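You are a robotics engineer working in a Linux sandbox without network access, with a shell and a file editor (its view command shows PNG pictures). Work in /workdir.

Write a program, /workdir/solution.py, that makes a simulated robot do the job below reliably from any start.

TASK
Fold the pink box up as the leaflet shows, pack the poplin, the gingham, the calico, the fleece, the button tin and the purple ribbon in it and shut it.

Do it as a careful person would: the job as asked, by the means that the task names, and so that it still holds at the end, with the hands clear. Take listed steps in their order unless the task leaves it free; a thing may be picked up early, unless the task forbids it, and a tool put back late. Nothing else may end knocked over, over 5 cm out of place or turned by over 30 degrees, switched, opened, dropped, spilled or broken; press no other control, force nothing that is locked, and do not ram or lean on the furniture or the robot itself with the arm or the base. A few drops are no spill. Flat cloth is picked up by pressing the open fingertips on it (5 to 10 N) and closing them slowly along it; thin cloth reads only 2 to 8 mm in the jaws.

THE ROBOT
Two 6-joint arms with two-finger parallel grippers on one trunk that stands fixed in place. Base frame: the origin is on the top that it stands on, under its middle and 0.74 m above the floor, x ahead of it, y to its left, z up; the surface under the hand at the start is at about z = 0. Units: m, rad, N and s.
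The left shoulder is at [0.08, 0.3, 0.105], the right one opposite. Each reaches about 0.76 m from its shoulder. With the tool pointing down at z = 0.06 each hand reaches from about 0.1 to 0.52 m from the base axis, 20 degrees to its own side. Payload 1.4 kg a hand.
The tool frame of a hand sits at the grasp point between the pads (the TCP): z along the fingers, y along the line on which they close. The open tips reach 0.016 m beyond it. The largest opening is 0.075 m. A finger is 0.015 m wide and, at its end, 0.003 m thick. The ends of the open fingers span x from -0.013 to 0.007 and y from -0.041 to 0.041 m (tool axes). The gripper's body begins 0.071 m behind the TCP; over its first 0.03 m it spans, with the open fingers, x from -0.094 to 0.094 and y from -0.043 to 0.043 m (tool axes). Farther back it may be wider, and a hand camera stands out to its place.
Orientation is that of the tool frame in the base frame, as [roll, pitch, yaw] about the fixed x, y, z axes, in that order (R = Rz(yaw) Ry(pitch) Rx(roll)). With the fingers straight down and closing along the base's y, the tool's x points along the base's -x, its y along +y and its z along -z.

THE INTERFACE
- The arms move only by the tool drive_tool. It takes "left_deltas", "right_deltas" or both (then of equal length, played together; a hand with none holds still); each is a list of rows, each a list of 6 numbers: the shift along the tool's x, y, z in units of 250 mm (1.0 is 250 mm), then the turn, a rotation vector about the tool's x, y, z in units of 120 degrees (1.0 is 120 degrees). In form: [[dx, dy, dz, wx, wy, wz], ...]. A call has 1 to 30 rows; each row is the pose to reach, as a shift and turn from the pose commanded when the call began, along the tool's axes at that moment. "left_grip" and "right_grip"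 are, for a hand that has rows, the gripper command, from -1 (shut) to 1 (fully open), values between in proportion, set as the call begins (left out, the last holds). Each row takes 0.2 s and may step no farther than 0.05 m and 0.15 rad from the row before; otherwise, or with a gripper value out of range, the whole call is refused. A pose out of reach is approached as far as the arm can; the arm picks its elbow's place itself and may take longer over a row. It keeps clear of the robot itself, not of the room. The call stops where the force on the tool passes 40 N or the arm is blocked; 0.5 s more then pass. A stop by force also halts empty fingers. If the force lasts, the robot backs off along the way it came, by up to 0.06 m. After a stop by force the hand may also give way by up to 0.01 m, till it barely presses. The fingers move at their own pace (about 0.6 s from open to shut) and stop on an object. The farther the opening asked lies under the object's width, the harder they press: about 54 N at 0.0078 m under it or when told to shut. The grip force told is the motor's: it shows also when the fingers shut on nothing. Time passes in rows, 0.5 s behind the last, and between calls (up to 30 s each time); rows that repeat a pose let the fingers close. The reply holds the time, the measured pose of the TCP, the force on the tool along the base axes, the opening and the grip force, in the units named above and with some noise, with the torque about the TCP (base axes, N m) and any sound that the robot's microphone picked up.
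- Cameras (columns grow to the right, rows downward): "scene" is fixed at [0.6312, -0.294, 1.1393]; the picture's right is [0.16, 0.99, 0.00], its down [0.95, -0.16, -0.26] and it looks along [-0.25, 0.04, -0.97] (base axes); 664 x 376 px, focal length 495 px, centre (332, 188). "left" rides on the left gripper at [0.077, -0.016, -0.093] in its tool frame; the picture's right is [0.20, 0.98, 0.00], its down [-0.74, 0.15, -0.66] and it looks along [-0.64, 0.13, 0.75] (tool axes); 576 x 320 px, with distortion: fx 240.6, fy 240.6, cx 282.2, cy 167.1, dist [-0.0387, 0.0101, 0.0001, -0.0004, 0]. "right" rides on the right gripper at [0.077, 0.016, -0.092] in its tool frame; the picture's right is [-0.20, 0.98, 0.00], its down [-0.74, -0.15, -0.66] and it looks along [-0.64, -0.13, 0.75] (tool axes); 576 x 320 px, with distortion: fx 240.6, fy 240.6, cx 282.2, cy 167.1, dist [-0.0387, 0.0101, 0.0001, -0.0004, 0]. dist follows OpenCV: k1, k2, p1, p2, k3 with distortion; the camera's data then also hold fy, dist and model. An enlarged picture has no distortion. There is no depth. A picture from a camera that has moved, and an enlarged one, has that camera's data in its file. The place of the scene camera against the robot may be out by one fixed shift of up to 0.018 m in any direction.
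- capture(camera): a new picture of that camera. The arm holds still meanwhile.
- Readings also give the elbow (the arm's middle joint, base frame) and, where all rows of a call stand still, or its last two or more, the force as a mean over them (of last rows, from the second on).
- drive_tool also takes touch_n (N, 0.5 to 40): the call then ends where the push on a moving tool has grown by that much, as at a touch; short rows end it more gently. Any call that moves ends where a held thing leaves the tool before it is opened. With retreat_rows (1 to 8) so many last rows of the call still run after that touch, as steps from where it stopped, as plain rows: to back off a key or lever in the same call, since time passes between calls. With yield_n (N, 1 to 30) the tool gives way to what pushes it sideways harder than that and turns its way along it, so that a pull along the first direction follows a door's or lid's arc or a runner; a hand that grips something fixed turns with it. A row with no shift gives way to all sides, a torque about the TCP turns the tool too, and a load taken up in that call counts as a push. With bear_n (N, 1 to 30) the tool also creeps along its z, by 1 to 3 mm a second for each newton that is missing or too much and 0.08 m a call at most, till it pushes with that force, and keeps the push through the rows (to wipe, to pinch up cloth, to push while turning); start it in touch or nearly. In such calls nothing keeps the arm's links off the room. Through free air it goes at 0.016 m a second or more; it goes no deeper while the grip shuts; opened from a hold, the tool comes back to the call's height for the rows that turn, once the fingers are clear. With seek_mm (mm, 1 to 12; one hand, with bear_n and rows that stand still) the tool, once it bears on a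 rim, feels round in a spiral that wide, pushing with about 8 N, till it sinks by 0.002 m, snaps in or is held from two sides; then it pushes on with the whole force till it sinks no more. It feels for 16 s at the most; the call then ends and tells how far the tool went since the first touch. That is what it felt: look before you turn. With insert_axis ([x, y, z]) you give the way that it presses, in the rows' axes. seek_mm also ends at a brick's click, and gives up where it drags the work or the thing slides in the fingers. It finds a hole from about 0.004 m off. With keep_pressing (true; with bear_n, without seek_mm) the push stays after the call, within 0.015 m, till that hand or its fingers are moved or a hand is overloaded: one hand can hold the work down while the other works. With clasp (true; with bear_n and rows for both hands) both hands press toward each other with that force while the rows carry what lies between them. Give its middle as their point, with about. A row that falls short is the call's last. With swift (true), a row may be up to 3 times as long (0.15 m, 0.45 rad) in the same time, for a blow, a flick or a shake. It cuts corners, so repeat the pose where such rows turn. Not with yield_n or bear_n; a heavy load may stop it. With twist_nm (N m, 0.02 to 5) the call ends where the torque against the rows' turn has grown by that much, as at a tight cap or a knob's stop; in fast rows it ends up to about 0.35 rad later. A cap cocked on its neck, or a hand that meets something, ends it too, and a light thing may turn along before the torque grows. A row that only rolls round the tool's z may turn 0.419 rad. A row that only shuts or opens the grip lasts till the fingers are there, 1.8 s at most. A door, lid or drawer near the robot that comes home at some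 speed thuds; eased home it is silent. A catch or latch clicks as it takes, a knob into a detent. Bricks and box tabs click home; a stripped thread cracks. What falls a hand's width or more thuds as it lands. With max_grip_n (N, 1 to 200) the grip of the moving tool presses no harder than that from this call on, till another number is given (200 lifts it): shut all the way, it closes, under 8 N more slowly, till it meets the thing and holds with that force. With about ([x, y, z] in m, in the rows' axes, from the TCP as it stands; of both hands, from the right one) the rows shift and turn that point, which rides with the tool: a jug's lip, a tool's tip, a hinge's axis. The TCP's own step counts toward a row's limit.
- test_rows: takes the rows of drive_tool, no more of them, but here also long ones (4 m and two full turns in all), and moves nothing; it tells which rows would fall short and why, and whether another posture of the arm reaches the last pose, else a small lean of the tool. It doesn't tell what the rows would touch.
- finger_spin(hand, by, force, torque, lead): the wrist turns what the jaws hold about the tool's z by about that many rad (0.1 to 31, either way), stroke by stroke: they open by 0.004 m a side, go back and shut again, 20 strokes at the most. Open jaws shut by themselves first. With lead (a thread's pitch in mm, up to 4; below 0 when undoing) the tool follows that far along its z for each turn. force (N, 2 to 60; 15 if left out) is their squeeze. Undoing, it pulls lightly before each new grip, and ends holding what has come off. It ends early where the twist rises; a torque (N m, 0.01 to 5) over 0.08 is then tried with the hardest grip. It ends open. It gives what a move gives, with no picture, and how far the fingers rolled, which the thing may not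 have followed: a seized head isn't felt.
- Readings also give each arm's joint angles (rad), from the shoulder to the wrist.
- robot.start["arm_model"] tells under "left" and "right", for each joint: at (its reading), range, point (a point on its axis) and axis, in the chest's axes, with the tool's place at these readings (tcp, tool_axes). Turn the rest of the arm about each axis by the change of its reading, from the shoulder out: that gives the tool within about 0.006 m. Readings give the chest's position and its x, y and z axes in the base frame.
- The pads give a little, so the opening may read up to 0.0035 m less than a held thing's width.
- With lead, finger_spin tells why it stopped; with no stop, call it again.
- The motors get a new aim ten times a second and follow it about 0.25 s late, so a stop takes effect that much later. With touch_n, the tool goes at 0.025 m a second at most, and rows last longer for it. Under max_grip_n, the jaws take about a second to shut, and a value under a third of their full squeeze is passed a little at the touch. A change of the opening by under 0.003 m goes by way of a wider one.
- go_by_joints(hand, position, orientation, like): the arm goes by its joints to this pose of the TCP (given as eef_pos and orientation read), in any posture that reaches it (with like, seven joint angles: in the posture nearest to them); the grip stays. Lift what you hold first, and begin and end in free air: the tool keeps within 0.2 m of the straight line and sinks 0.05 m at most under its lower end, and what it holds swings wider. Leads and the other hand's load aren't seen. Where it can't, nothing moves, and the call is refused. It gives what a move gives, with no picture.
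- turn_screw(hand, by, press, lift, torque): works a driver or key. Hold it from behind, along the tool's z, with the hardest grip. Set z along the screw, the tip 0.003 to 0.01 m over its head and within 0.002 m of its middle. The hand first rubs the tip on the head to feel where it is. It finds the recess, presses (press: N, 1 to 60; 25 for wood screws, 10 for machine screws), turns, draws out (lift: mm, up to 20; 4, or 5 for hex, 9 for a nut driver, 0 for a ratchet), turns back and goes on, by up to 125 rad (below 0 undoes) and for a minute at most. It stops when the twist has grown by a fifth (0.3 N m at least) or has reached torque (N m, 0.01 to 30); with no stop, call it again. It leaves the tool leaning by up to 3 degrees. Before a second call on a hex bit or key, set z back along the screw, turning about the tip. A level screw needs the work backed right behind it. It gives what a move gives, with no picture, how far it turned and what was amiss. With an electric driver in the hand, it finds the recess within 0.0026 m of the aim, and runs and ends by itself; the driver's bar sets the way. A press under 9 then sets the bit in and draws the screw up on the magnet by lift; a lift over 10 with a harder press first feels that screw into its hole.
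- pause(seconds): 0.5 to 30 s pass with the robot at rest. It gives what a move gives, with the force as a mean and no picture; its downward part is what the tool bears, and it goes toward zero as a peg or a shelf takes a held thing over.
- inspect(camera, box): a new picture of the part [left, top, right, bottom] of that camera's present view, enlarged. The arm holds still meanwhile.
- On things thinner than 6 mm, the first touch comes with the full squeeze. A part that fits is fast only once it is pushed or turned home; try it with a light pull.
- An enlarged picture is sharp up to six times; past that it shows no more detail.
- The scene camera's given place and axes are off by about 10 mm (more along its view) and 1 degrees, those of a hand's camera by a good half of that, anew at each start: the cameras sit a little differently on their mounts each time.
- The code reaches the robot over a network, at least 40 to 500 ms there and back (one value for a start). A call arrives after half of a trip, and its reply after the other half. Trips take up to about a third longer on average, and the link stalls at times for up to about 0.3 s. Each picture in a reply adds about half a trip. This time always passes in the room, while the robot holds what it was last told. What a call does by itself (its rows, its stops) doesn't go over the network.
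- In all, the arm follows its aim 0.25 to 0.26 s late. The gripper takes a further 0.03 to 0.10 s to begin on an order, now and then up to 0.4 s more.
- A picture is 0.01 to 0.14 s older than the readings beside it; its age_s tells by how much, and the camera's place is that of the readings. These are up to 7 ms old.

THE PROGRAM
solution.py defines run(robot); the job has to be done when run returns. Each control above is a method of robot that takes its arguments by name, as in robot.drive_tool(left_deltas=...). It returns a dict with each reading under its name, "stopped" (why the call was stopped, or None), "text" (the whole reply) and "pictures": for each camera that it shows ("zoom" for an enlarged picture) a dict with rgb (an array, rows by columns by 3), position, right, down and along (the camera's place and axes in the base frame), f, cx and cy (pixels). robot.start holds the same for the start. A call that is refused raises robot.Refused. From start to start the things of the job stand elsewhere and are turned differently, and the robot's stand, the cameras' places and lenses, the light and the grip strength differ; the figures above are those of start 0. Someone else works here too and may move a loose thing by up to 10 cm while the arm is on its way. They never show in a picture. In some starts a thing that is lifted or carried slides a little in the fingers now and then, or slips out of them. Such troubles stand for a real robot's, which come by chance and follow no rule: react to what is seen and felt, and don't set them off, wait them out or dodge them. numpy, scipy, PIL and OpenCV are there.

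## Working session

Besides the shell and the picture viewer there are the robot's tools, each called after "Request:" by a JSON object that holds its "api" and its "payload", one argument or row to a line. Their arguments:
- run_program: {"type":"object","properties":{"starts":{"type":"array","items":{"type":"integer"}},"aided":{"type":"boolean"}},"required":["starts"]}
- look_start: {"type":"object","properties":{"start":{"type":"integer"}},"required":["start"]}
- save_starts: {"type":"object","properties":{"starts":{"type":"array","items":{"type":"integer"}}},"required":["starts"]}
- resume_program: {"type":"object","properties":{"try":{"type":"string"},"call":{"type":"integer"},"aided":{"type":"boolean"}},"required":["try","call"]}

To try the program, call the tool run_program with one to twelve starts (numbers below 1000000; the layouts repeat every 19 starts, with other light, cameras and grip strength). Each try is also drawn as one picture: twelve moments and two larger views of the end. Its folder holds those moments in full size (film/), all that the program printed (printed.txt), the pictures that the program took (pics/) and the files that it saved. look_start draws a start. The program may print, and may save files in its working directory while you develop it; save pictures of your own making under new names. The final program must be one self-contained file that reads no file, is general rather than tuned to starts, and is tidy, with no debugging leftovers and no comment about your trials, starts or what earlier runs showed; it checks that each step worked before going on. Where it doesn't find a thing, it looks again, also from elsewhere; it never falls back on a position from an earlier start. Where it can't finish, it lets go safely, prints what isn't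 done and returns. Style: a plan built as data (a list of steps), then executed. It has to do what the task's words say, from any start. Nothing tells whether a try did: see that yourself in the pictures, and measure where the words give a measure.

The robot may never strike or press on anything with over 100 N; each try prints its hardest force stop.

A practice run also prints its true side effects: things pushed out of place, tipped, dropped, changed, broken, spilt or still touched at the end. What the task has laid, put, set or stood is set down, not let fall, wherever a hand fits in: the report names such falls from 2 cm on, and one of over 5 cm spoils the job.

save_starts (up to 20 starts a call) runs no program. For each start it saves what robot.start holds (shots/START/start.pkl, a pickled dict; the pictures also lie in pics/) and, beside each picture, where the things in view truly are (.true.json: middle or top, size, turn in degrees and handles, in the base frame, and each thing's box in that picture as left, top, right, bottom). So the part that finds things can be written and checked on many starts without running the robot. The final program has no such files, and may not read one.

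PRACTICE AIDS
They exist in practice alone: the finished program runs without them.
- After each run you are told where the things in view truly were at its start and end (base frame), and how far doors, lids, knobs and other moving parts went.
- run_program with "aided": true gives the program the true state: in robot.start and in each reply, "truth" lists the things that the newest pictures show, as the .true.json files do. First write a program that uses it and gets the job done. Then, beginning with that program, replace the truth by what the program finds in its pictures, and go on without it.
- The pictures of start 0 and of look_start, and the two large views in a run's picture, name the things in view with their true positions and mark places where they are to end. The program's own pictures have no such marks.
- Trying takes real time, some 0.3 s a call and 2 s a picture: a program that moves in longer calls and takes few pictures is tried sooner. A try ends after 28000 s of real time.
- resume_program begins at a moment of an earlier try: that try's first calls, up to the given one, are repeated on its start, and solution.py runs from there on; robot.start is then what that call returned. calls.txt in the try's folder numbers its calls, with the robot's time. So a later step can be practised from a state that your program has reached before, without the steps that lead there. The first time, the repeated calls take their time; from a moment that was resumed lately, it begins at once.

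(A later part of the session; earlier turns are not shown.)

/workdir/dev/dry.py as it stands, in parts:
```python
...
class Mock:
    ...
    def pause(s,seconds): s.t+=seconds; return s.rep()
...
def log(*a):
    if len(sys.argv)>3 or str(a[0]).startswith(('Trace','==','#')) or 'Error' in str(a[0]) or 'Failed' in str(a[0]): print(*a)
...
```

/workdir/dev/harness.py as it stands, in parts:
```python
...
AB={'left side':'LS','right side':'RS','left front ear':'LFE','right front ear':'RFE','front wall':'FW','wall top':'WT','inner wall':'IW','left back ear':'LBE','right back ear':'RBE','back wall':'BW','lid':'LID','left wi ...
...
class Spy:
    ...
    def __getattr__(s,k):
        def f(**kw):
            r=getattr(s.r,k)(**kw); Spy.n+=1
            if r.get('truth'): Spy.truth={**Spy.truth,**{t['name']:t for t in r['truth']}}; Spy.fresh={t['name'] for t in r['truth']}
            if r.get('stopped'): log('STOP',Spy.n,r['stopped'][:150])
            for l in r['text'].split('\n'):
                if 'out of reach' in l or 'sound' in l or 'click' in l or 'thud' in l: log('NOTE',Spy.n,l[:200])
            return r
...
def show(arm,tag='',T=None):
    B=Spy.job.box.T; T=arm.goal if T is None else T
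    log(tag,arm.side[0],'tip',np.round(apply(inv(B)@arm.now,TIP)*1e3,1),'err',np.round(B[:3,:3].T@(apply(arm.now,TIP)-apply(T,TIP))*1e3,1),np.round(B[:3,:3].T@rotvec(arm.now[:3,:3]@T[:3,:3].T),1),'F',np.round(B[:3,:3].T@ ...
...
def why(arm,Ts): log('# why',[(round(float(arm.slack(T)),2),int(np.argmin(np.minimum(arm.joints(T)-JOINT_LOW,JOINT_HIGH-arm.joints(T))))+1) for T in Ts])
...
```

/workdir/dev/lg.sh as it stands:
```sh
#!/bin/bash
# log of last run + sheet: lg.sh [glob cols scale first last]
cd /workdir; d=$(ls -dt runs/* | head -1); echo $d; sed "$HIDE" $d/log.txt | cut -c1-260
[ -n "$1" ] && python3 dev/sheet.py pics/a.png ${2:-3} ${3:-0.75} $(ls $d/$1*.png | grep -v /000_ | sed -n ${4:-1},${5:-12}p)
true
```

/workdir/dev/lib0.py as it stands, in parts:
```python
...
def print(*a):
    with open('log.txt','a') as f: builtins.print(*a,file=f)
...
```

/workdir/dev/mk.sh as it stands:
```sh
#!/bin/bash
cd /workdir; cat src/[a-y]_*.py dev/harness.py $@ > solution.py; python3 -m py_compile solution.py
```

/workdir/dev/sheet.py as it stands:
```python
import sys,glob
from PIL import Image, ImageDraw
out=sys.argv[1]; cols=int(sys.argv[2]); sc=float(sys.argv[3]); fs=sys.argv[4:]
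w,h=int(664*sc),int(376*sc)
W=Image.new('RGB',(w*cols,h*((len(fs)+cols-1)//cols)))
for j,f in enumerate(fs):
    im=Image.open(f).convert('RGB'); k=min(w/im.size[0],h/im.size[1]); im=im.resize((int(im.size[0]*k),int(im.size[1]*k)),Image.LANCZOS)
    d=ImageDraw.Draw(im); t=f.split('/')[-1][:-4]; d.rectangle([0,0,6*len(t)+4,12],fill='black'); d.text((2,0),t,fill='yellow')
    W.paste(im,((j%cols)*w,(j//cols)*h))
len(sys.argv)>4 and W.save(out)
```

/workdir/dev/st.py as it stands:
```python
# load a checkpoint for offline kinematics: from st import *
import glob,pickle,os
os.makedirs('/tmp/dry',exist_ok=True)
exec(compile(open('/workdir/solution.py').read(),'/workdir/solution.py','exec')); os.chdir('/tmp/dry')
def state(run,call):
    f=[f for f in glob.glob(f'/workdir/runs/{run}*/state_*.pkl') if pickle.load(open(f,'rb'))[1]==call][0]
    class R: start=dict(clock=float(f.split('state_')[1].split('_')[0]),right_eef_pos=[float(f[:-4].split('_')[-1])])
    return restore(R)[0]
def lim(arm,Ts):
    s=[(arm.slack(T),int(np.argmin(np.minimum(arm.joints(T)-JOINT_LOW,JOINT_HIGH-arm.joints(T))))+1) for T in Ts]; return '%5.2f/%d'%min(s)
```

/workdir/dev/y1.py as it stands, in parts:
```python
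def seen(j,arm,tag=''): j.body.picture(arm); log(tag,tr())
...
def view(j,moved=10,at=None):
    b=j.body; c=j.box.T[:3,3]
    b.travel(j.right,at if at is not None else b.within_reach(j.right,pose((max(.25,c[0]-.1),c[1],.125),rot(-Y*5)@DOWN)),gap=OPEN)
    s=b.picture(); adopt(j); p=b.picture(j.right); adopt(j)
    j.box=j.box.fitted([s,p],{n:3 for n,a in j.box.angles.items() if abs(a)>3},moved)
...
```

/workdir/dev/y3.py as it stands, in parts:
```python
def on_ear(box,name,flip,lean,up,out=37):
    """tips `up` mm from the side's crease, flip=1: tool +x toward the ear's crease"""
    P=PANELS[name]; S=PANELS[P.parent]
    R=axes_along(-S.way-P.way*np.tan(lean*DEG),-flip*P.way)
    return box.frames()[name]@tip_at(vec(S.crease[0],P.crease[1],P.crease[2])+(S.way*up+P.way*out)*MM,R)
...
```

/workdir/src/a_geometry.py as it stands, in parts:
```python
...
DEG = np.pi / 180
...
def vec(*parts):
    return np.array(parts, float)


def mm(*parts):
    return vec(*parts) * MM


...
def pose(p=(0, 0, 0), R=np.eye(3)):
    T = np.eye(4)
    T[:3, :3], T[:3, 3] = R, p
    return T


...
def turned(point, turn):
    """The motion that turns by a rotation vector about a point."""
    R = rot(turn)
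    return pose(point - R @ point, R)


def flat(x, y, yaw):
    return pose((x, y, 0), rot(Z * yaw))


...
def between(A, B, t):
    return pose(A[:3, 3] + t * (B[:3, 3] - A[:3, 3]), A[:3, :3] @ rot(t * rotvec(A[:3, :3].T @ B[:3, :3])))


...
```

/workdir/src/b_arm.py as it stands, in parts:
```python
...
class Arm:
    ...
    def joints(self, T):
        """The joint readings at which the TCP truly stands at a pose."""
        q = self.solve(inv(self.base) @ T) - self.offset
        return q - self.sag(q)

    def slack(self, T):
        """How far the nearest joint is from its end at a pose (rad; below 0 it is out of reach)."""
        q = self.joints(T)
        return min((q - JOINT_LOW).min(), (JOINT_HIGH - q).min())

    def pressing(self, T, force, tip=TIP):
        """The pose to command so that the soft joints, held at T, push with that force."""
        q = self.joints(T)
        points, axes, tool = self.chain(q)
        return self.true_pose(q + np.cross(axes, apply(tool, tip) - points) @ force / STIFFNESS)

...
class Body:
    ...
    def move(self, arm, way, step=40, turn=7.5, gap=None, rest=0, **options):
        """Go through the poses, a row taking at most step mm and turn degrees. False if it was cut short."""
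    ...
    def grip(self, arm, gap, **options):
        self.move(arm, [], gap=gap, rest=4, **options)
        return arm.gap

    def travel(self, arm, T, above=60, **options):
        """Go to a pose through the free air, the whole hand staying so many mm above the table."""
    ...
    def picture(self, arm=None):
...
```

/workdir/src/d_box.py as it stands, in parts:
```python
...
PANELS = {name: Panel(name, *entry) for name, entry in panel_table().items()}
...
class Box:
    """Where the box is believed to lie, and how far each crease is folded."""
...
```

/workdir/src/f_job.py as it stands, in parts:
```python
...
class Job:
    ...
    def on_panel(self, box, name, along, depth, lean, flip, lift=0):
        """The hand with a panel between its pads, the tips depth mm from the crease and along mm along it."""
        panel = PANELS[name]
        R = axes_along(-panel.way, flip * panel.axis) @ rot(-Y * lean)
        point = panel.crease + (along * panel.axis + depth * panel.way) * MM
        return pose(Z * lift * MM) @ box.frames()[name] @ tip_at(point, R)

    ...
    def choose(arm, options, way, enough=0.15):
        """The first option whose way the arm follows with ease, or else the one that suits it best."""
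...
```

View /workdir/start0/pics/000_scene.png

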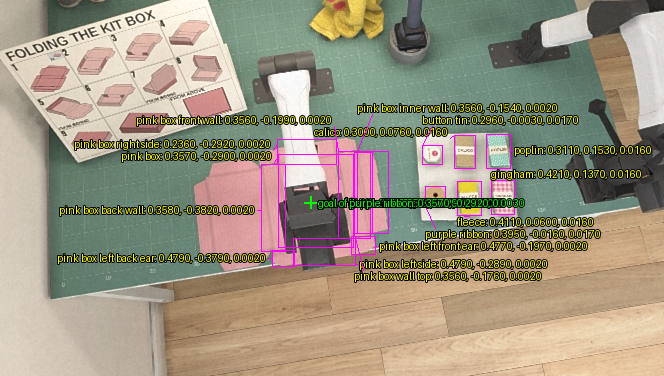

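View /workdir/pics/leaf.png

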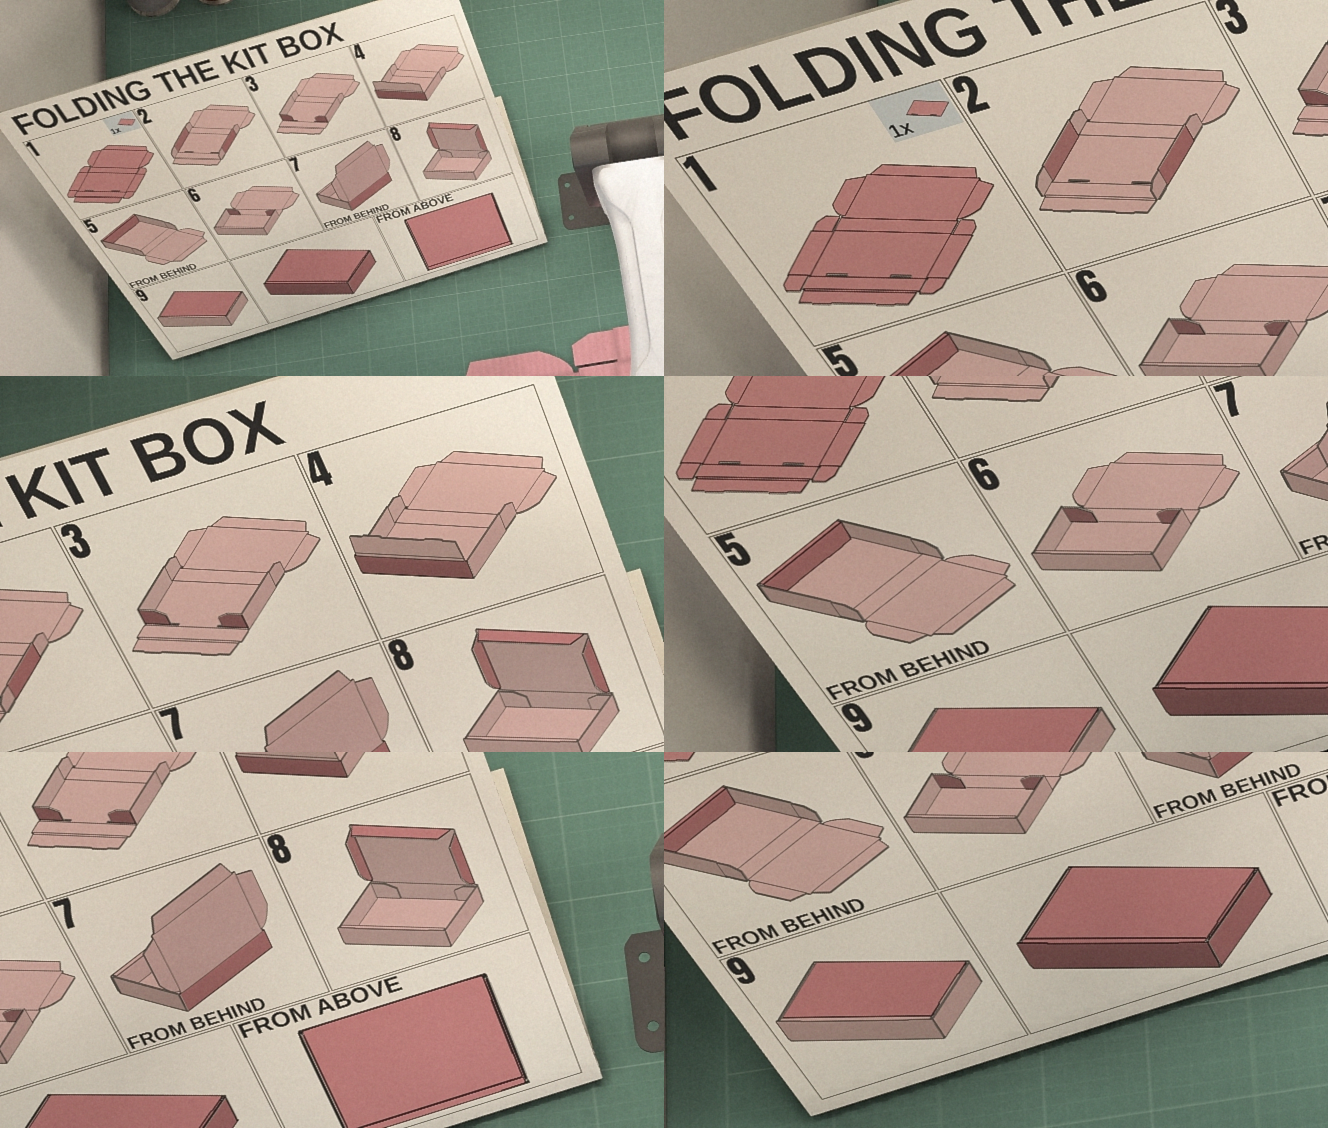

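View /workdir/runs/034_start15/film/11_588s.png

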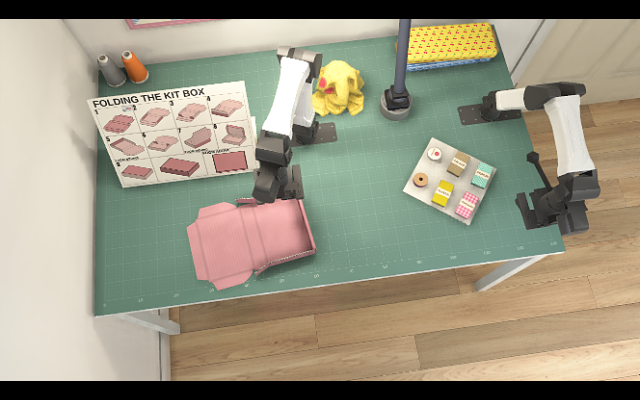

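```bash
cd /workdir && cat > dev/z1.py <<'E'
def tipped(box,name,p):
    P=PANELS[name]; return Box(box.T@turned(P.crease,-P.axis*p),box.angles)
def bw(j,top=92,holds=(15,)):
    arm=j.right; b=j.body
    def ps(o,p,d=18): return j.on_panel(tipped(j.box,'back wall',p),'front wall',0,d,*o)@pose(mm(0,-3.3*-o[1],0))
    ways=lambda o:([ps(o,0,55),ps(o,0)],[arm.pressing(ps(o,p),-Z*2*min(1,p/20)) for p in np.linspace(0,top,14)],[ps(o,p) for p in np.linspace(top,0,14)],[ps(o,0,55)])
    o=j.choose(arm,[(l,f) for l in (0,5,10,15,20,25) for f in (-1,)],lambda o:sum(ways(o),[]),.1); w=ways(o); log('# bw',o); why(arm,w[1])
    b.travel(arm,w[0][0],gap=30,above=45); b.move(arm,w[0],step=20)
    for h in holds:
        b.grip(arm,0); show(arm,'shut')
        b.move(arm,w[1],step=25,turn=6,rest=1); show(arm,'tipped',ps(o,top)); seen(j,None)
        for k in range(0,h,30): b.robot.pause(seconds=min(30,h-k))
        b.move(arm,w[2],step=25,rest=1); b.grip(arm,30); seen(j,None,'after %d'%h)
    b.move(arm,w[3]); j.box.angles['back wall']=50; view(j)
PLAN=[None]*22+[(ear,'right back ear',150,88),(ear,'left back ear',150,88),(bw,92,(1,15,120))]
E
dev/mk.sh dev/y[1-6].py dev/z1.py && python3 dev/dry.py 034 302
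```

```text
# ear (1, 0)
== done 22 ear call 315 t 618.6
Trace choose:raise Failed(f"the work is out of the {arm.side} arm's reach") < ear:o=j.choose(arm,[(1,0),(-1,15),(-1,10),(-1,0)],lambda o:sum(ways(o),[]) 
 Failed: the work is out of the right arm's reach
```

```bash
cd /workdir && cat > /tmp/r.py <<'E'
import sys; sys.path.insert(0,'/workdir/dev')
from st import *
j=state('034',302); arm=j.right
for name in ('left back ear','right back ear','left front ear','right front ear'):
  print(name)
  for x,y,yaw in [(.355,-.403,189),(.35,-.39,180),(.35,-.33,180),(.35,-.28,180),(.35,-.33,170),(.35,-.33,190),(.33,-.33,90),(.33,-.33,135),(.33,-.33,225),(.33,-.33,270)]:
    out=[]
    for o in [(1,0),(1,10),(-1,15),(-1,10),(-1,0)]:
        ps=lambda a,s,up,p=0: on_ear(Box(flat(x,y,yaw)@turned(PANELS[name].crease,PANELS[name].axis*p),{**j.box.angles,name:a}),name,*o,up)
        out.append(lim(arm,[ps(-19,0,55),ps(93,0,55)]+[ps(a,88,15,3) for a in (-19,30,90,150)]))
    print('  ',x,y,yaw,out)
E
python3 /tmp/r.py
```

```text
left back ear
   0.355 -0.403 189 ['-0.53/6', '-0.48/6', '-0.44/6', '-0.41/6', '-0.35/6']
   0.35 -0.39 180 ['-0.69/6', '-0.66/6', '-0.32/6', '-0.28/6', '-0.21/6']
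   0.35 -0.33 180 ['-0.86/6', '-0.84/6', '-0.18/6', '-0.14/6', '-0.07/6']
   0.35 -0.28 180 ['-1.02/6', '-1.01/6', '-0.06/6', '-0.02/6', ' 0.06/6']
   0.35 -0.33 170 ['-1.02/6', '-1.01/6', '-0.06/6', '-0.02/6', ' 0.06/6']
   0.35 -0.33 190 ['-0.71/6', '-0.67/6', '-0.30/6', '-0.26/6', '-0.19/6']
   0.33 -0.33 90 ['-1.09/6', '-1.07/6', '-0.22/6', '-0.15/6', '-0.03/6']
   0.33 -0.33 135 ['-0.61/6', '-0.57/6', ' 0.35/6', ' 0.41/6', ' 0.45/4']
   0.33 -0.33 225 ['-0.75/6', '-0.72/6', '-0.71/6', '-0.68/6', '-0.64/6']
   0.33 -0.33 270 ['-0.69/6', '-0.64/6', '-0.99/6', '-0.99/6', '-0.98/6']
right back ear
   0.355 -0.403 189 [' 0.40/4', ' 0.27/4', '-0.91/6', '-0.90/6', '-0.89/6']
   0.35 -0.39 180 [' 0.41/4', ' 0.27/4', '-0.74/6', '-0.72/6', '-0.68/6']
   0.35 -0.33 180 [' 0.42/4', ' 0.28/4', '-0.77/6', '-0.74/6', '-0.66/6']
   0.35 -0.28 180 [' 0.39/4', ' 0.28/4', '-0.97/6', '-0.95/6', '-0.91/6']
   0.35 -0.33 170 [' 0.39/4', ' 0.28/4', '-0.97/6', '-0.95/6', '-0.91/6']
   0.35 -0.33 190 [' 0.42/4', ' 0.28/4', '-0.74/6', '-0.72/6', '-0.67/6']
   0.33 -0.33 90 ['-0.80/6', '-0.73/6', '-0.37/6', '-0.31/6', '-0.20/6']
   0.33 -0.33 135 ['-0.25/6', ' 0.09/6', '-0.92/6', '-0.90/6', '-0.84/6']
   0.33 -0.33 225 ['-0.04/6', ' 0.07/6', '-0.89/6', '-0.87/6', '-0.83/6']
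   0.33 -0.33 270 ['-0.88/6', '-0.86/6', '-1.09/6', '-1.08/6', '-1.08/6']
left front ear
   0.355 -0.403 189 ['-0.81/6', '-0.80/6', ' 0.22/6', ' 0.27/6', ' 0.36/6']
   0.35 -0.39 180 ['-1.01/6', '-1.01/6', ' 0.07/6', ' 0.11/6', ' 0.20/6']
   0.35 -0.33 180 ['-1.01/6', '-1.00/6', '-0.09/6', '-0.04/6', ' 0.04/6']
   0.35 -0.28 180 ['-0.84/6', '-0.82/6', '-0.21/6', '-0.17/6', '-0.09/6']
   0.35 -0.33 170 ['-0.84/6', '-0.83/6', '-0.21/6', '-0.17/6', '-0.09/6']
   0.35 -0.33 190 ['-1.05/6', '-1.05/6', ' 0.04/6', ' 0.08/6', ' 0.17/6']
   0.33 -0.33 90 ['-0.86/6', '-0.84/6', '-1.11/6', '-1.10/6', '-1.10/6']
   0.33 -0.33 135 ['-0.60/6', '-0.56/6', '-0.61/6', '-0.58/6', '-0.53/6']
   0.33 -0.33 225 ['-0.42/6', '-0.34/6', ' 0.36/6', ' 0.42/6', ' 0.46/4']
   0.33 -0.33 270 ['-0.76/6', '-0.68/6', '-0.40/6', '-0.34/6', '-0.22/6']
right front ear
   0.355 -0.403 189 [' 0.09/6', ' 0.29/4', '-0.82/6', '-0.79/6', '-0.72/6']
   0.35 -0.39 180 [' 0.34/4', ' 0.28/4', '-1.07/6', '-1.06/6', '-1.05/6']
   0.35 -0.33 180 [' 0.39/4', ' 0.28/4', '-0.96/6', '-0.95/6', '-0.91/6']
   0.35 -0.28 180 [' 0.41/4', ' 0.28/4', '-0.76/6', '-0.73/6', '-0.66/6']
   0.35 -0.33 170 [' 0.42/4', ' 0.28/4', '-0.76/6', '-0.73/6', '-0.66/6']
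   0.35 -0.33 190 [' 0.34/4', ' 0.29/4', '-1.11/6', '-1.11/6', '-1.11/6']
   0.33 -0.33 90 ['-0.71/6', '-0.66/6', '-1.01/6', '-1.01/6', '-0.99/6']
   0.33 -0.33 135 [' 0.18/6', ' 0.26/4', '-1.02/6', '-1.01/6', '-0.99/6']
   0.33 -0.33 225 ['-0.90/6', '-0.80/6', '-1.03/6', '-1.02/6', '-1.01/6']
   0.33 -0.33 270 ['-1.07/6', '-1.04/6', '-0.20/6', '-0.13/6', '-0.01/6']
```

```bash
cd /workdir && sed -i '$d' dev/z1.py && cat >> dev/z1.py <<'E'
PLAN=[None]*22+[(carry,'left side',0,[flat(.36,-.34,155)]),(ear,'right back ear',150,88),(ear,'left back ear',150,88),(carry,'left side',0,[flat(.35,-.28,180)]),(bw,92,(1,15,120))]
E
dev/mk.sh dev/y[1-6].py dev/z1.py && python3 dev/dry.py 034 302
```

```text
# carry (0, 1)
== done 22 carry call 313 t 604.9
# ear (1, 0)
== done 23 ear call 326 t 637.7
# ear (-1, 15)
== done 24 ear call 340 t 673.4
# carry (0, 1)
== done 25 carry call 351 t 690.9
Trace choose:raise Failed(f"the work is out of the {arm.side} arm's reach") < bw:o=j.choose(arm,[(l,f) for l in (0,5,10,15,20,25) for f in (-1,)],lambd 
 Failed: the work is out of the right arm's reach
```

```bash
cd /workdir && cat > /tmp/r.py <<'E'
import sys; sys.path.insert(0,'/workdir/dev')
from st import *
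j=state('034',302); arm=j.right
for x,y,yaw in [(.35,-.33,180),(.35,-.28,180),(.35,-.33,155),(.35,-.33,200),(.33,-.33,90),(.33,-.33,135),(.33,-.33,225),(.33,-.33,270)]:
    out=[]; B=Box(flat(x,y,yaw),j.box.angles)
    for o in [(0,-1),(15,-1),(30,-1),(0,1),(15,1),(-15,1)]:
        out.append(lim(arm,[j.on_panel(tipped(B,'back wall',p),'front wall',0,18,*o) for p in range(0,93,4)]))
    print('  ',x,y,yaw,out)
E
python3 /tmp/r.py
```

```text
   0.35 -0.33 180 ['-1.26/4', '-1.08/4', '-0.95/4', '-1.08/6', '-1.10/6', '-1.10/6']
   0.35 -0.28 180 ['-1.07/4', '-0.95/4', '-0.85/4', '-1.09/6', '-1.06/6', '-1.11/6']
   0.35 -0.33 155 ['-0.88/4', '-0.79/4', '-0.76/4', '-1.11/6', '-1.07/6', '-1.05/6']
   0.35 -0.33 200 ['-1.48/4', '-1.49/4', '-1.26/4', '-1.30/4', '-1.47/4', '-1.06/4']
   0.33 -0.33 90 ['-0.32/4', '-0.46/2', '-0.35/4', '-0.54/2', '-0.32/4', '-0.29/4']
   0.33 -0.33 135 ['-0.65/4', '-0.60/4', '-0.68/4', '-1.00/6', '-1.06/6', '-0.96/6']
   0.33 -0.33 225 ['-1.47/4', '-1.47/4', '-1.47/4', '-1.47/4', '-1.46/4', '-1.47/4']
   0.33 -0.33 270 ['-1.46/4', '-1.46/4', '-1.46/4', '-1.46/4', '-1.46/4', '-1.46/4']
```

```bash
cd /workdir && cat > /tmp/r.py <<'E'
import sys; sys.path.insert(0,'/workdir/dev')
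from st import *
j=state('034',302); arm=j.right
B=Box(flat(.35,-.3,180),j.box.angles)
for o in [(15,-1),(-15,-1),(-30,-1)]:
  for p in (0,30,60,75,85,92):
    T=j.on_panel(tipped(B,'back wall',p),'front wall',0,18,*o); print(o,p,T[:3,3],T[:3,2],T[:3,0],arm.joints(T))
E
python3 /tmp/r.py
```

```text
(15, -1) 0 [ 0.35 -0.23  0.03] [ 0.26  0.02 -0.97] [-0.97  0.01 -0.26] [0.22 0.05 2.12 0.69 0.01 0.26]
(15, -1) 30 [ 0.35 -0.26  0.1 ] [ 0.26  0.5  -0.82] [-0.97  0.13 -0.22] [-0.2   0.02  1.98  0.94 -0.6  -0.04]
(15, -1) 60 [ 0.35 -0.33  0.14] [ 0.26  0.85 -0.46] [-0.97  0.23 -0.12] [-0.58  0.39  1.65  1.56 -1.05 -0.66]
(15, -1) 75 [ 0.35 -0.37  0.15] [ 0.26  0.94 -0.23] [-0.97  0.25 -0.06] [-0.71  0.7   1.44  2.05 -1.12 -1.13]
(15, -1) 85 [ 0.35 -0.39  0.15] [ 0.26  0.96 -0.06] [-0.97  0.26 -0.02] [-0.77  0.9   1.32  2.35 -1.1  -1.44]
(15, -1) 92 [ 0.35 -0.41  0.14] [0.26 0.96 0.06] [-0.97  0.26  0.02] [-0.8   1.02  1.26  2.52 -1.07 -1.62]
(-15, -1) 0 [ 0.35 -0.23  0.03] [-0.26  0.02 -0.97] [-0.97 -0.01  0.26] [ 0.17  0.55  1.56  1.28 -0.1   0.19]
(-15, -1) 30 [ 0.35 -0.26  0.1 ] [-0.26  0.5  -0.82] [-0.97 -0.13  0.22] [-0.13  0.53  1.41  1.55 -0.52 -0.25]
(-15, -1) 60 [ 0.35 -0.33  0.14] [-0.26  0.85 -0.46] [-0.97 -0.23  0.12] [-0.42  0.82  1.08  2.12 -0.77 -0.9 ]
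(-15, -1) 75 [ 0.35 -0.37  0.15] [-0.26  0.94 -0.23] [-0.97 -0.25  0.06] [-0.53  1.05  0.87  2.46 -0.79 -1.25]
(-15, -1) 85 [ 0.35 -0.39  0.15] [-0.26  0.96 -0.06] [-0.97 -0.26  0.02] [-0.59  1.22  0.71  2.69 -0.76 -1.47]
(-15, -1) 92 [ 0.35 -0.41  0.14] [-0.26  0.96  0.06] [-0.97 -0.26 -0.02] [-0.62  1.36  0.57  2.84 -0.73 -1.6 ]
(-30, -1) 0 [ 0.36 -0.23  0.03] [-0.5   0.02 -0.87] [-0.87 -0.01  0.5 ] [ 0.15  0.81  1.26  1.57 -0.13  0.15]
(-30, -1) 30 [ 0.36 -0.26  0.1 ] [-0.5   0.45 -0.74] [-0.87 -0.26  0.43] [-0.08  0.79  1.12  1.84 -0.46 -0.33]
(-30, -1) 60 [ 0.36 -0.33  0.14] [-0.5   0.76 -0.42] [-0.87 -0.44  0.24] [-0.33  1.03  0.78  2.36 -0.63 -0.96]
(-30, -1) 75 [ 0.36 -0.37  0.15] [-0.5   0.84 -0.2 ] [-0.87 -0.49  0.12] [-0.43  1.27  0.48  2.7  -0.63 -1.28]
(-30, -1) 85 [ 0.36 -0.39  0.15] [-0.5   0.86 -0.05] [-0.87 -0.5   0.03] [-0.49  1.46  0.24  2.93 -0.6  -1.48]
(-30, -1) 92 [ 0.36 -0.41  0.14] [-0.5   0.86  0.05] [-0.87 -0.5  -0.03] [-0.52  1.52  0.24  3.   -0.57 -1.6 ]
```

```bash
cd /workdir && cat > /tmp/r.py <<'E'
import sys; sys.path.insert(0,'/workdir/dev')
from st import *
j=state('034',302); arm=j.right
for x,y,yaw in [(.35,-.33,180),(.35,-.28,180),(.35,-.33,165),(.35,-.33,150),(.35,-.28,150),(.33,-.33,135),(.35,-.33,110),(.35,-.33,90)]:
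    out=[]; B=Box(flat(x,y,yaw),j.box.angles)
    for name in ('left side','right side'):
      s=PANELS[name].axis[1]
      for f in (1,-1):
        out.append(lim(arm,[j.on_panel(tipped(B,'back wall',p),name,30*s,15,25*f*s*-1,f) for p in range(0,93,4)]))
    print('  ',x,y,yaw,out, j.on_panel(B,name,30*s,15,25*f*s*-1,f)[:3,2])
E
python3 /tmp/r.py
```

```text
   0.35 -0.33 180 ['-0.76/4', '-0.76/4', '-0.21/4', '-0.80/6'] [-0.01 -0.42 -0.91]
   0.35 -0.28 180 ['-0.45/4', '-0.39/4', '-0.06/4', '-0.75/6'] [-0.01 -0.42 -0.91]
   0.35 -0.33 165 ['-0.36/6', '-0.27/4', ' 0.01/4', '-0.71/6'] [-0.12 -0.41 -0.91]
   0.35 -0.33 150 ['-0.14/6', ' 0.09/6', '-0.24/6', '-0.59/6'] [-0.22 -0.36 -0.91]
   0.35 -0.28 150 [' 0.04/6', '-0.06/6', '-0.47/6', '-0.48/6'] [-0.22 -0.36 -0.91]
   0.33 -0.33 135 [' 0.04/6', '-0.11/6', '-0.59/6', '-0.54/6'] [-0.31 -0.29 -0.91]
   0.35 -0.33 110 [' 0.14/4', '-0.48/6', '-1.02/6', '-0.18/2'] [-0.4  -0.14 -0.91]
   0.35 -0.33 90 [' 0.13/4', '-0.76/6', '-0.86/6', ' 0.05/3'] [-0.42  0.01 -0.91]
```

```bash
cd /workdir && cat > /tmp/r.py <<'E'
import sys; sys.path.insert(0,'/workdir/dev')
from st import *
j=state('034',302); arm=j.right
A={**j.box.angles,'back wall':48}
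print('yaw   ',' '.join('%4d'%y for y in range(0,360,15)))
for name,d in (('left wing',19),('right wing',19),('flap',19)):
  for r in (.28,.38):
   for a in (0,30,90,150):
    row=[]
    for yaw in range(0,360,15):
        B=Box(flat(r,-.3,yaw),{**A,name:a})
        s=[max(arm.slack(j.on_panel(B,name,0,d,l,f)) for l in (0,10)) for f in (1,-1)]
        row.append(('+' if s[0]>.1 else ' ')+('-' if s[1]>.1 else ' '))
    print('%-2s %.2f %3d'%(AB[name],r,a),'   '.join(row))
E
python3 /tmp/r.py
```

```text
yaw       0   15   30   45   60   75   90  105  120  135  150  165  180  195  210  225  240  255  270  285  300  315  330  345
LW 0.28   0 +                                                                                                                    
LW 0.28  30 +-                                                                                             +    +-   +-   +-   +-
LW 0.28  90 +-                                           +    +    +-   +-   +-   +-    -    -    -    -    -    -    -    -   +-
LW 0.28 150                                    +    +    +-         -    -    -    -    -    -    -    -   +-   +-               
LW 0.38   0           +    +                                                                                                   + 
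LW 0.38  30  -        +    +                                                                               +-    -    -    -    -
LW 0.38  90 +-   +-                                                +    +-   +-    -    -    -    -    -    -    -    -    -   +-
LW 0.38 150                                    +    +    +-    -    -    -    -    -    -    -    -    -    -                    
RW 0.28   0                                                              -                                                       
RW 0.28  30                                                             +-   +-   +-   +-   +-    -                              
RW 0.28  90 +-   +-    -    -                                           +-   +-   +    +    +    +    +    +    +    +    +    +-
RW 0.28 150 +    +         +-    -    -                                                     +-   +-   +    +    +    +    +    + 
RW 0.38   0                                               -    -              -                                                  
RW 0.38  30                                               -    -        +    +    +    +    +    +-                              
RW 0.38  90 +-    -                                                 -   +-   +-   +    +    +    +    +    +    +    +    +    +-
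RW 0.38 150 +    +    +    +-    -    -                                                          +    +    +    +    +    +    + 
FL 0.28   0                                                                                                                      
FL 0.28  30                                                                                                                      
FL 0.28  90  -    -    -                                      +    +    +    +    +    +    +-   +-   +-   +-   +-   +-    -    -
FL 0.28 150                                                                                                                      
FL 0.38   0                 -    -                  +    +                                                                       
FL 0.38  30            -    -    -    -        +    +    +    +                                                                  
FL 0.38  90  -    -    -                                           +    +    +    +    +    +-   +-   +-   +-   +-    -    -    -
FL 0.38 150                                                                                                                      
```

```bash
cd /workdir && cat > /tmp/r.py <<'E'
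import sys; sys.path.insert(0,'/workdir/dev')
from st import *
j=state('034',302); arm=j.right
A={**j.box.angles,'back wall':15}
ys=range(30,300,10)
print('yaw                ',' '.join('%3d'%y for y in ys))
for name,d in (('left wing',19),('right wing',19),('flap',19)):
  for c in ((.27,-.3),(.27,-.4),(.27,-.5),(.35,-.5),(.35,-.58)):
   for a in (25 if name=='flap' else 35,150):
    row=[]
    for yaw in ys:
        W=flat(*c,yaw)@pose(-PANELS[name].crease*vec(1,1,0))
        B=tipped(Box(W,{**A,name:a}),'back wall',15*(a>100))
        s=[arm.slack(j.on_panel(B,name,0,d,0,f)) for f in (1,-1)]
        row.append(('+' if s[0]>.1 else ' ')+('-' if s[1]>.1 else ' '))
    print('%-2s %s %3d '%(AB[name],'%.2f %.2f'%c,a),'  ','  '.join(row))
E
python3 /tmp/r.py
```

```text
yaw                  30  40  50  60  70  80  90 100 110 120 130 140 150 160 170 180 190 200 210 220 230 240 250 260 270 280 290
LW 0.27 -0.30  35     +   +   +   +   +   +                                                                       +   +-  +-   -
LW 0.27 -0.30 150                             +   +   +   +   +   +   +                        -   -   -   -   -   -   -        
LW 0.27 -0.40  35     +   +   +                                                                           +-  +-   -   -   -   -
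LW 0.27 -0.40 150                     +   +   +   +   +   +   +                    -   -   -   -   -   -   -                    
LW 0.27 -0.50  35     +                                                                           +-   -   -   -   -   -   -   -
LW 0.27 -0.50 150             +   +   +   +   +   +   +                    -   -   -   -   -   -   -                            
LW 0.35 -0.50  35     +                                                                                    -   -   -   -   -   -
LW 0.35 -0.50 150                     +   +   +   +   +   +   +   +    -   -   -   -   -   -   -   -   -                        
LW 0.35 -0.58  35                                                                                      -   -   -   -   -   -   -
LW 0.35 -0.58 150                 +   +   +   +   +   +-  +-  +-  +-  +-  +-   -   -   -   -   -                                
RW 0.27 -0.30  35                                  -   -   -   -   -   -   -   -          +   +   +   +   +   +   +-  +-   -    
RW 0.27 -0.30 150      -   -   -   -   -   -   -                                                                      +   +   + 
RW 0.27 -0.40  35                          -   -   -   -   -   -   -              +   +   +   +   +   +   +   +-                
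RW 0.27 -0.40 150      -   -   -   -                                                                          +   +   +   +   + 
RW 0.27 -0.50  35                  -   -   -   -   -   -  +-   -          +   +   +   +   +   +   +   +                         
RW 0.27 -0.50 150      -   -                                                                          +   +   +   +   +   +   + 
RW 0.35 -0.50  35                          -   -   -   -  +-  +-  +-  +-  +-  +   +   +   +   +   +   +                         
RW 0.35 -0.50 150      -   -   -                                                                              +   +   +   +   + 
RW 0.35 -0.58  35                      -   -   -   -  +-  +-  +-  +-  +-  +   +   +   +   +   +   +                             
RW 0.35 -0.58 150      -                                                                                  +   +   +   +   +   +-
FL 0.27 -0.30  25      -   -   -   -   -  +-  +-  +-  +-  +   +   +   +   +   +   +                                             
FL 0.27 -0.30 150                                                                 +   +   +   +   +   +   +                     
FL 0.27 -0.40  25      -   -  +-  +-  +-  +-  +   +   +   +   +   +   +                                                         
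FL 0.27 -0.40 150                                                         +   +   +   +   +   +   +                    -   -   -
FL 0.27 -0.50  25     +-  +-  +-  +-  +   +   +   +   +   +   +                                                                 
FL 0.27 -0.50 150                                                 +   +   +   +   +   +   +                    -   -   -   -   -
FL 0.35 -0.50  25      -  +-  +-  +-  +-  +-  +   +   +   +   +   +                                                             
FL 0.35 -0.50 150                                                         +   +   +   +   +   +   +   +    -   -   -   -   -   -
FL 0.35 -0.58  25     +-  +-  +-  +-  +-  +   +   +   +   +                                                                     
FL 0.35 -0.58 150                                                     +   +   +   +   +   +-  +-  +-  +-  +-  +-   -   -   -   -
```

```bash
cd /workdir && cat > dev/z1.py <<'E'
def tipped(box,name,p):
    P=PANELS[name]; return Box(box.T@turned(P.crease,-P.axis*p),box.angles)
def bw(j,top=92,holds=(15,),t0=25,name='left side'):
    arm=j.right; b=j.body; s=PANELS[name].axis[1]
    def ps(f,p,d=15): return j.on_panel(tipped(j.box,'back wall',p),name,20*s,d,-t0*f*s,f)
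    ways=lambda o:([ps(o,0,55),ps(o,0)],[arm.pressing(ps(o,p),-Z*2*min(1,p/20)) for p in np.linspace(0,top,14)],[ps(o,p) for p in np.linspace(top,0,14)],[ps(o,0,55)])
    o=j.choose(arm,(1,-1),lambda o:sum(ways(o),[]),.1); w=ways(o); log('# bw',o)
    b.travel(arm,w[0][0],gap=30,above=45); b.move(arm,w[0],step=20)
    for h in holds:
        b.grip(arm,0); show(arm,'shut')
        b.move(arm,w[1],step=25,turn=6,rest=1); j.body.picture(); show(arm,'tipped',ps(o,top))
        for k in range(0,h,30): b.robot.pause(seconds=min(30,h-k))
        show(arm,'held',ps(o,top))
        b.move(arm,w[2],step=25,rest=1); b.grip(arm,30); seen(j,None,'after %d'%h)
    b.move(arm,w[3]); j.box.angles['back wall']=top*.5; view(j)
def at_crease(name,x,y,yaw): return flat(x,y,yaw)@pose(-PANELS[name].crease*vec(1,1,0))
def over(j,name,W,top=150,hold=15,d=19,L=31.5):
    arm=j.right; b=j.body; A=j.box.T; an=j.box.angles; a0=an[name]; p=an['back wall']; h=max(a0,30-p if name=='flap' else 30)
    def ways(o):
        ps=lambda t,q,a,d: j.on_panel(tipped(Box(between(A@pose(PANELS[name].crease),W@pose(PANELS[name].crease),t)@pose(-PANELS[name].crease),{**an,name:a}),'back wall',p*q),name,0,d,*o)
        d0=d-L*(1-np.cos((h-a0)*DEG))
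        return [ps(0,0,h,55),ps(0,0,h,d0)],[ps(0,0,h,d),ps(0,.3,55,d),ps(.3,.7,70,d),ps(.6,1,85,d),ps(1,1,105,d)]+[arm.pressing(ps(1,1,a,d),-Z) for a in np.linspace(115,top,5)],[ps(1,1,a,d) for a in np.linspace(top,110,5)]+[ps(1,0,90,d)],[ps(1,0,90,55)]
    o=j.choose(arm,[(l*f2,f) for l in (0,5,10) for f2 in (1,-1) for f in (1,-1)],lambda o:sum(ways(o),[]),.08); w=ways(o); log('# over',o)
    b.travel(arm,w[0][0],gap=46,above=60); b.move(arm,w[0],step=15,rest=1); seen(j,arm,'in'); b.grip(arm,0); seen(j,arm); show(arm,'shut')
    b.move(arm,w[1],step=25,turn=6,rest=1); b.picture(); show(arm,'over'); seen(j,arm); b.robot.pause(seconds=hold)
    b.move(arm,w[2],rest=1); b.grip(arm,24); b.move(arm,w[3]); j.box=Box(W,{**an,name:88}); view(j,15)
PLAN=[None]*22+[(carry,'left side',0,[flat(.36,-.34,155)]),(ear,'right back ear',150,88),(ear,'left back ear',150,88),(bw,36,(1,),10),
 (carry,'left side',0,[at_crease('flap',.26,-.5,128)]),(over,'flap',at_crease('flap',.28,-.5,152))]
E
dev/mk.sh dev/y[1-6].py dev/z1.py && python3 dev/dry.py 034 302
```

```text
# carry (0, 1)
== done 22 carry call 313 t 604.9
# ear (1, 0)
== done 23 ear call 326 t 637.7
# ear (-1, 15)
== done 24 ear call 340 t 673.4
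# bw 1
== done 25 bw call 355 t 694.6
# carry (10, 1)
== done 26 carry call 366 t 710.5
# over (10, 1)
== done 27 over call 386 t 749.0
```

Request:
{"api": "resume_program", "payload": {
  "try": "034_start15",
  "call": 302,
  "aided": true
}}

```text
start 15: the program ran to its end; ended at 764 s after 84 calls; force stops 0; side effects: none; picture: runs/035_start15/film.png
truly, at the start (base frame, m): pink box middle [0.313, -0.298, 0.002], turned 84.0 degrees; poplin middle [0.279, 0.215, 0.016], turned -35.0 degrees; gingham middle [0.367, 0.146, 0.016], turned -40.0 degrees; calico middle [0.231, 0.153, 0.016], turned -41.0 degrees; fleece middle [0.32, 0.084, 0.016], turned -36.0 degrees; button tin middle [0.189, 0.087, 0.017], turned -38.0 degrees; purple ribbon middle [0.268, 0.026, 0.017], turned -38.0 degrees; pink box front wall middle [0.404, -0.308, 0.002], turned to -0.0 degrees (shut 90.0, open 0.0); pink box wall top middle [0.426, -0.311, 0.002], turned to -0.0 degrees (shut 90.0, open 0.0); pink box inner wall middle [0.448, -0.313, 0.002], turned to 0.0 degrees (shut 90.0, open 0.0); pink box right front ear middle [0.418, -0.188, 0.002], turned to 0.0 degrees (shut 90.0, open 0.0); pink box left front ear middle [0.391, -0.429, 0.002], turned to 0.0 degrees (shut 90.0, open 0.0); pink box right side middle [0.326, -0.178, 0.002], turned to 0.0 degrees (shut 90.0, open 0.0); pink box left side middle [0.299, -0.418, 0.002], turned to 0.0 degrees (shut 90.0, open 0.0); pink box back wall middle [0.222, -0.288, 0.002], turned to -0.0 degrees (shut 90.0, open 0.0); pink box right back ear middle [0.236, -0.168, 0.002], turned to 0.0 degrees (shut 90.0, open 0.0)
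truly, at the end (base frame, m): pink box middle [0.393, -0.281, 0.002], turned 152.0 degrees; poplin middle [0.279, 0.215, 0.016], turned -35.0 degrees; pink box inside top [0.393, -0.283, 0.003], turned 152.0 degrees; gingham middle [0.367, 0.146, 0.016], turned -40.0 degrees; calico middle [0.231, 0.153, 0.016], turned -41.0 degrees; fleece middle [0.32, 0.084, 0.016], turned -36.0 degrees; button tin middle [0.189, 0.087, 0.017], turned -38.0 degrees; purple ribbon middle [0.268, 0.026, 0.017], turned -38.0 degrees; pink box right back ear middle [0.291, -0.304, 0.021], turned to 88.2 degrees (shut 90.0, open 0.0); pink box right side middle [0.304, -0.233, 0.021], turned to 90.9 degrees (shut 90.0, open 0.0); pink box back wall middle [0.35, -0.361, 0.005], turned to 10.7 degrees (shut 90.0, open 0.0); pink box right lid wing middle [0.211, -0.385, 0.021], turned to 0.7 degrees (shut 90.0, open 0.0); pink box wall top middle [0.426, -0.221, 0.041], turned to 81.7 degrees (shut 90.0, open 0.0); pink box inner wall middle [0.424, -0.224, 0.022], turned to 97.1 degrees (shut 90.0, open 0.0); pink box front wall middle [0.427, -0.218, 0.021], turned to 89.3 degrees (shut 90.0, open 0.0); pink box lid middle [0.31, -0.436, 0.021], turned to -0.3 degrees (shut 90.0, open 0.0)
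truly, parts that move: pink box front wall turns from 90 (shut) to 0 (open) degrees: -0 at the start, -0 to 90 on the way, 89.3 at the end; pink box wall top turns from 90 (shut) to 0 (open) degrees: -0 at the start, -0 to 98 on the way, 81.7 at the end; pink box inner wall turns from 90 (shut) to 0 (open) degrees: 0 at the start, 0 to 100.1 on the way, 97.1 at the end; pink box right front ear turns from 90 (shut) to 0 (open) degrees: 0 at the start, 0 to 89.5 on the way, 89.5 at the end; pink box left front ear turns from 90 (shut) to 0 (open) degrees: 0 at the start, 0 to 0 on the way, 0 at the end; pink box right side turns from 90 (shut) to 0 (open) degrees: 0 at the start, 0 to 90.9 on the way, 90.9 at the end; pink box left side turns from 90 (shut) to 0 (open) degrees: 0 at the start, 0 to 92.1 on the way, 91.8 at the end; pink box back wall turns from 90 (shut) to 0 (open) degrees: -0 at the start, -0.6 to 33.1 on the way, 10.7 at the end
```

```bash
cd /workdir && HIDE='s/ FW[89][0-9] WT[78][0-9]\S* IW9[0-9]\S*//g' dev/lg.sh 'fit_*_0' 3 0.7
```

```text
runs/035_start15
resumed 034_start15/state_587.6_0.2563.pkl 587.6
# carry (0, 1)
shut r tip [-100.9    0.8   17.3] err [-0.   0.8 -0.2] [-0.1  0.1 -0.3] F [-0.7  0.5  0.6] M [-0.03 -0.09  0.06] gap 2.1 T[[0.355, -0.403, 0.002] -171.0 0] LS92 RFE90 LBE-19
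 fit 312 E[[ 365.84 -344.08   -0.07] 156.7 531] LS95~2 RS91~2 LFE84~2 RFE88~3 LBE-19~3 RBE-18 | T[[0.364, -0.342, 0.002] 156.0 0] RS90 RBE-18
== done 22 carry call 313 t 606.6
# ear (1, 0)
shut r tip [113.1 102.3  18.2] err [ 0.3 -1.1  1.6] [0.1 0.4 0.2] F [-0.6  0.1  0.3] M [0.03 0.03 0.02] gap 2.1 T[[0.364, -0.341, 0.002] 157.0 0] RS90 WT82 IW97 RBE-18
turn r tip [83.5 30.5 19.9] err [-0.1 -4.9  4.5] [-1.6 -0.1 -0.1] F [-0.3  0.4  4.7] M [-0.54 -0.16  0.01] gap 2.1 T[[0.367, -0.334, 0.003] 157.0 1] RS90 RBE149
back r tip [66.2 64.5 17.5] err [ 1.8 -1.7  1.4] [-0.4 -0.3 -0.1] F [ 1.  -0.5  2.2] M [ 0.07 -0.16 -0.03] gap 2.1 T[[0.364, -0.334, 0.002] 159.0 0] RS91 RBE91
 fit 325 E[[ 365.68 -334.72   -0.25] 159.5 536] LS96 RS92~2 LFE85~2 RFE88~3 LBE-20~3 RBE89~3 | T[[0.364, -0.334, 0.002] 159.0 0] RS91 RBE89
== done 23 ear call 326 t 641.0
# ear (-1, 10)
shut r tip [-108.5  102.2   16.4] err [ 3.9 -0.9 -1.2] [-0.2 -0.9  0.1] F [-1.2 -0.2  2. ] M [-0.04 -0.71 -0.02] gap 2.3 T[[0.36, -0.332, 0.003] 159.0 1] LS92 IW97 LBE-20 RBE89
turn r tip [-86.8  34.2  20.6] err [-3.3 -1.1  5.2] [-1.2  1.2 -0.1] F [0.5 0.1 1.7] M [-0.19  0.12  0.05] gap 2.1 T[[0.386, -0.32, 0.007] 149.0 3] LS92 LBE140 RBE89
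back r tip [-57.7  65.2  15.1] err [ 5.6 -1.1  2.3] [-0.6 -1.2  0.1] F [-1.   0.4  2.7] M [-0.11 -0.46 -0.01] gap 2.1 T[[0.379, -0.314, 0.003] 147.0 1] LS92 WT82 IW97 LBE80 RBE89
 fit 339 E[[ 380.79 -314.94   -0.41] 147.3 533] LS96 RS93~2 LFE86~2 RFE88~2 LBE80~3 RBE89~3 | T[[0.379, -0.314, 0.002] 147.0 0] RS91 WT82 IW97 LBE80 RBE89
== done 24 ear call 340 t 679.2
# bw 1
shut r tip [-95.1  20.3  18.4] err [4.9 0.3 2. ] [-0.5 -1.4  0.1] F [-0.4 -0.6  2.2] M [-0.05 -0.68 -0.13] gap 2.3 T[[0.373, -0.312, 0.002] 147.0 0] LS92 LBE80 RBE89
tipped r tip [-94.1  43.   44.4] err [6.  4.3 0.5] [ 1.7 -1.5  0.1] F [-2.8 -0.4  5.2] M [ 0.36 -0.72  0.33] gap 2.3 T[[0.365, -0.324, 0.041] 146.0 33] LS92 LBE87 BW33
held r tip [-94.1  43.   44.4] err [6.  4.3 0.5] [ 1.7 -1.5  0.1] F [-2.8 -0.4  5.2] M [ 0.36 -0.72  0.33] gap 2.3 T[[0.365, -0.324, 0.041] 146.0 33] LS92 LBE87 BW33
after 1 T[[0.371, -0.312, 0.002] 147.0 0] LS92 LBE83 RBE88 BW8
 fit 354 E[[ 373.14 -314.42   -0.46] 147.5 492] LS96 RS91~2 LFE86~2 RFE87~3 LBE80~3 RBE88~3 BW8 LID-2 | T[[0.371, -0.312, 0.002] 147.0 0] RS91 RBE88 BW8 LID-2
== done 25 bw call 355 t 702.4
# carry (10, 1)
shut r tip [-97.9  -0.3  17.9] err [ 2.  -0.3  0.5] [-0.1 -0.2 -0.4] F [-1.6 -0.6  3.1] M [ 0.14 -0.84 -0.07] gap 2.8 T[[0.369, -0.311, 0.002] 148.0 0] LS92 LBE84 RBE88 BW8
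 fit 365 E[[ 440.86 -344.42   -0.03] 129.4 455] LS96 RS91~2 LFE86~2 RFE87~2 LBE84~3 RBE88~3 BW8 LID-2 | T[[0.44, -0.343, 0.002] 129.0 0] RS91 WT82 IW97 LBE84 RBE88 BW8 LID-2
== done 26 carry call 366 t 719.2
# over (10, 1)
in T[[0.44, -0.343, 0.002] 129.0 0] LBE84 BW8 LID-2
 T[[0.443, -0.343, 0.006] 128.0 3] LBE84 BW10 FL19
shut r tip [  1.5 256.6  31.1] err [ 1.5 -0.3  0.8] [-0.8 -0.4 -0.4] F [-0.3  0.2  0.6] M [-0.15  0.11  0.04] gap 2.1 T[[0.443, -0.343, 0.006] 128.0 3] LBE84 BW10 FL19
over r tip [-12.1 208.8  10.1] err [-1.1  2.   6.2] [0.8 0.4 0.4] F [1.  1.  1.4] M [-0.07  0.04 -0.01] gap 1.8 T[[0.392, -0.283, 0.014] 152.0 10] LS92 RS91 LBE84 BW10 FL148
 T[[0.392, -0.283, 0.014] 152.0 10] LS92 RS91 BW10 FL148
 fit 385 E[[ 393.94 -282.23   -0.16] 152.3 548] LS96~2 RS92~2 LFE86~2 RFE86~3 LBE84~3 RBE88~3 BW10 FL94 | T[[0.393, -0.281, 0.002] 152.0 0] RS91 RBE88 BW11
== done 27 over call 386 t 764.3
```

```bash
cd /workdir && cat >> dev/z1.py <<'E'
def fix(j): j.box.angles.update({'left side':92,'right side':91})
PLAN=[None]*28+[(fix,),(carry,'left side',0,[at_crease('left wing',.27,-.36,68)]),(over,'left wing',at_crease('left wing',.29,-.36,103)),(fix,),
(carry,'left side',0,[at_crease('right wing',.27,-.32,108)]),(over,'right wing',at_crease('right wing',.29,-.29,72))]
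E
sed -i 's/gap=46,above=60/gap=42,above=60/' dev/z1.py
python3 - <<'E'
import sys; sys.path.insert(0,'/workdir/dev'); from ed import sub
sub('/workdir/dev/harness.py',"""            if r.get('truth'): Spy.truth={**Spy.truth,**{t['name']:t for t in r['truth']}}; Spy.fresh={t['name'] for t in r['truth']}""","""            if k=='drive_tool': Spy.fresh=set()
            if r.get('truth'): Spy.truth={**Spy.truth,**{t['name']:t for t in r['truth']}}; Spy.fresh|={t['name'] for t in r['truth']}""")
E
dev/mk.sh dev/y[1-6].py dev/z1.py && python3 dev/dry.py 035 386
```

```text
== done 28 fix call 387 t 764.8
# carry (0, 1)
== done 29 carry call 398 t 781.3
# over (10, 1)
== done 30 over call 418 t 821.2
== done 31 fix call 419 t 821.7
# carry (10, 1)
== done 32 carry call 430 t 835.6
# over (0, -1)
Trace move:raise Failed(f"a place is out of the {arm.side} arm's reach") < travel:if not self.move(arm, thin_out(arm.goal, way + [T]), **options): < over:b.travel(arm,w[0][0],gap=42,above=60); b.move(arm,w[0],step=15,rest=1) 
 Failed: a place is out of the right arm's reach
```

```bash
cd /workdir && sed -i 's/gap=42,above=60/gap=42,above=45/; s/at_crease(.right wing.,.27,-.32,108)/at_crease("right wing",.27,-.32,114)/' dev/z1.py && dev/mk.sh dev/y[1-6].py dev/z1.py && python3 dev/dry.py 035 386
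```

```text
== done 28 fix call 387 t 764.8
# carry (0, 1)
== done 29 carry call 398 t 781.3
# over (10, 1)
== done 30 over call 418 t 820.6
== done 31 fix call 419 t 821.1
# carry (10, 1)
== done 32 carry call 430 t 835.2
# over (0, -1)
== done 33 over call 450 t 874.1
```

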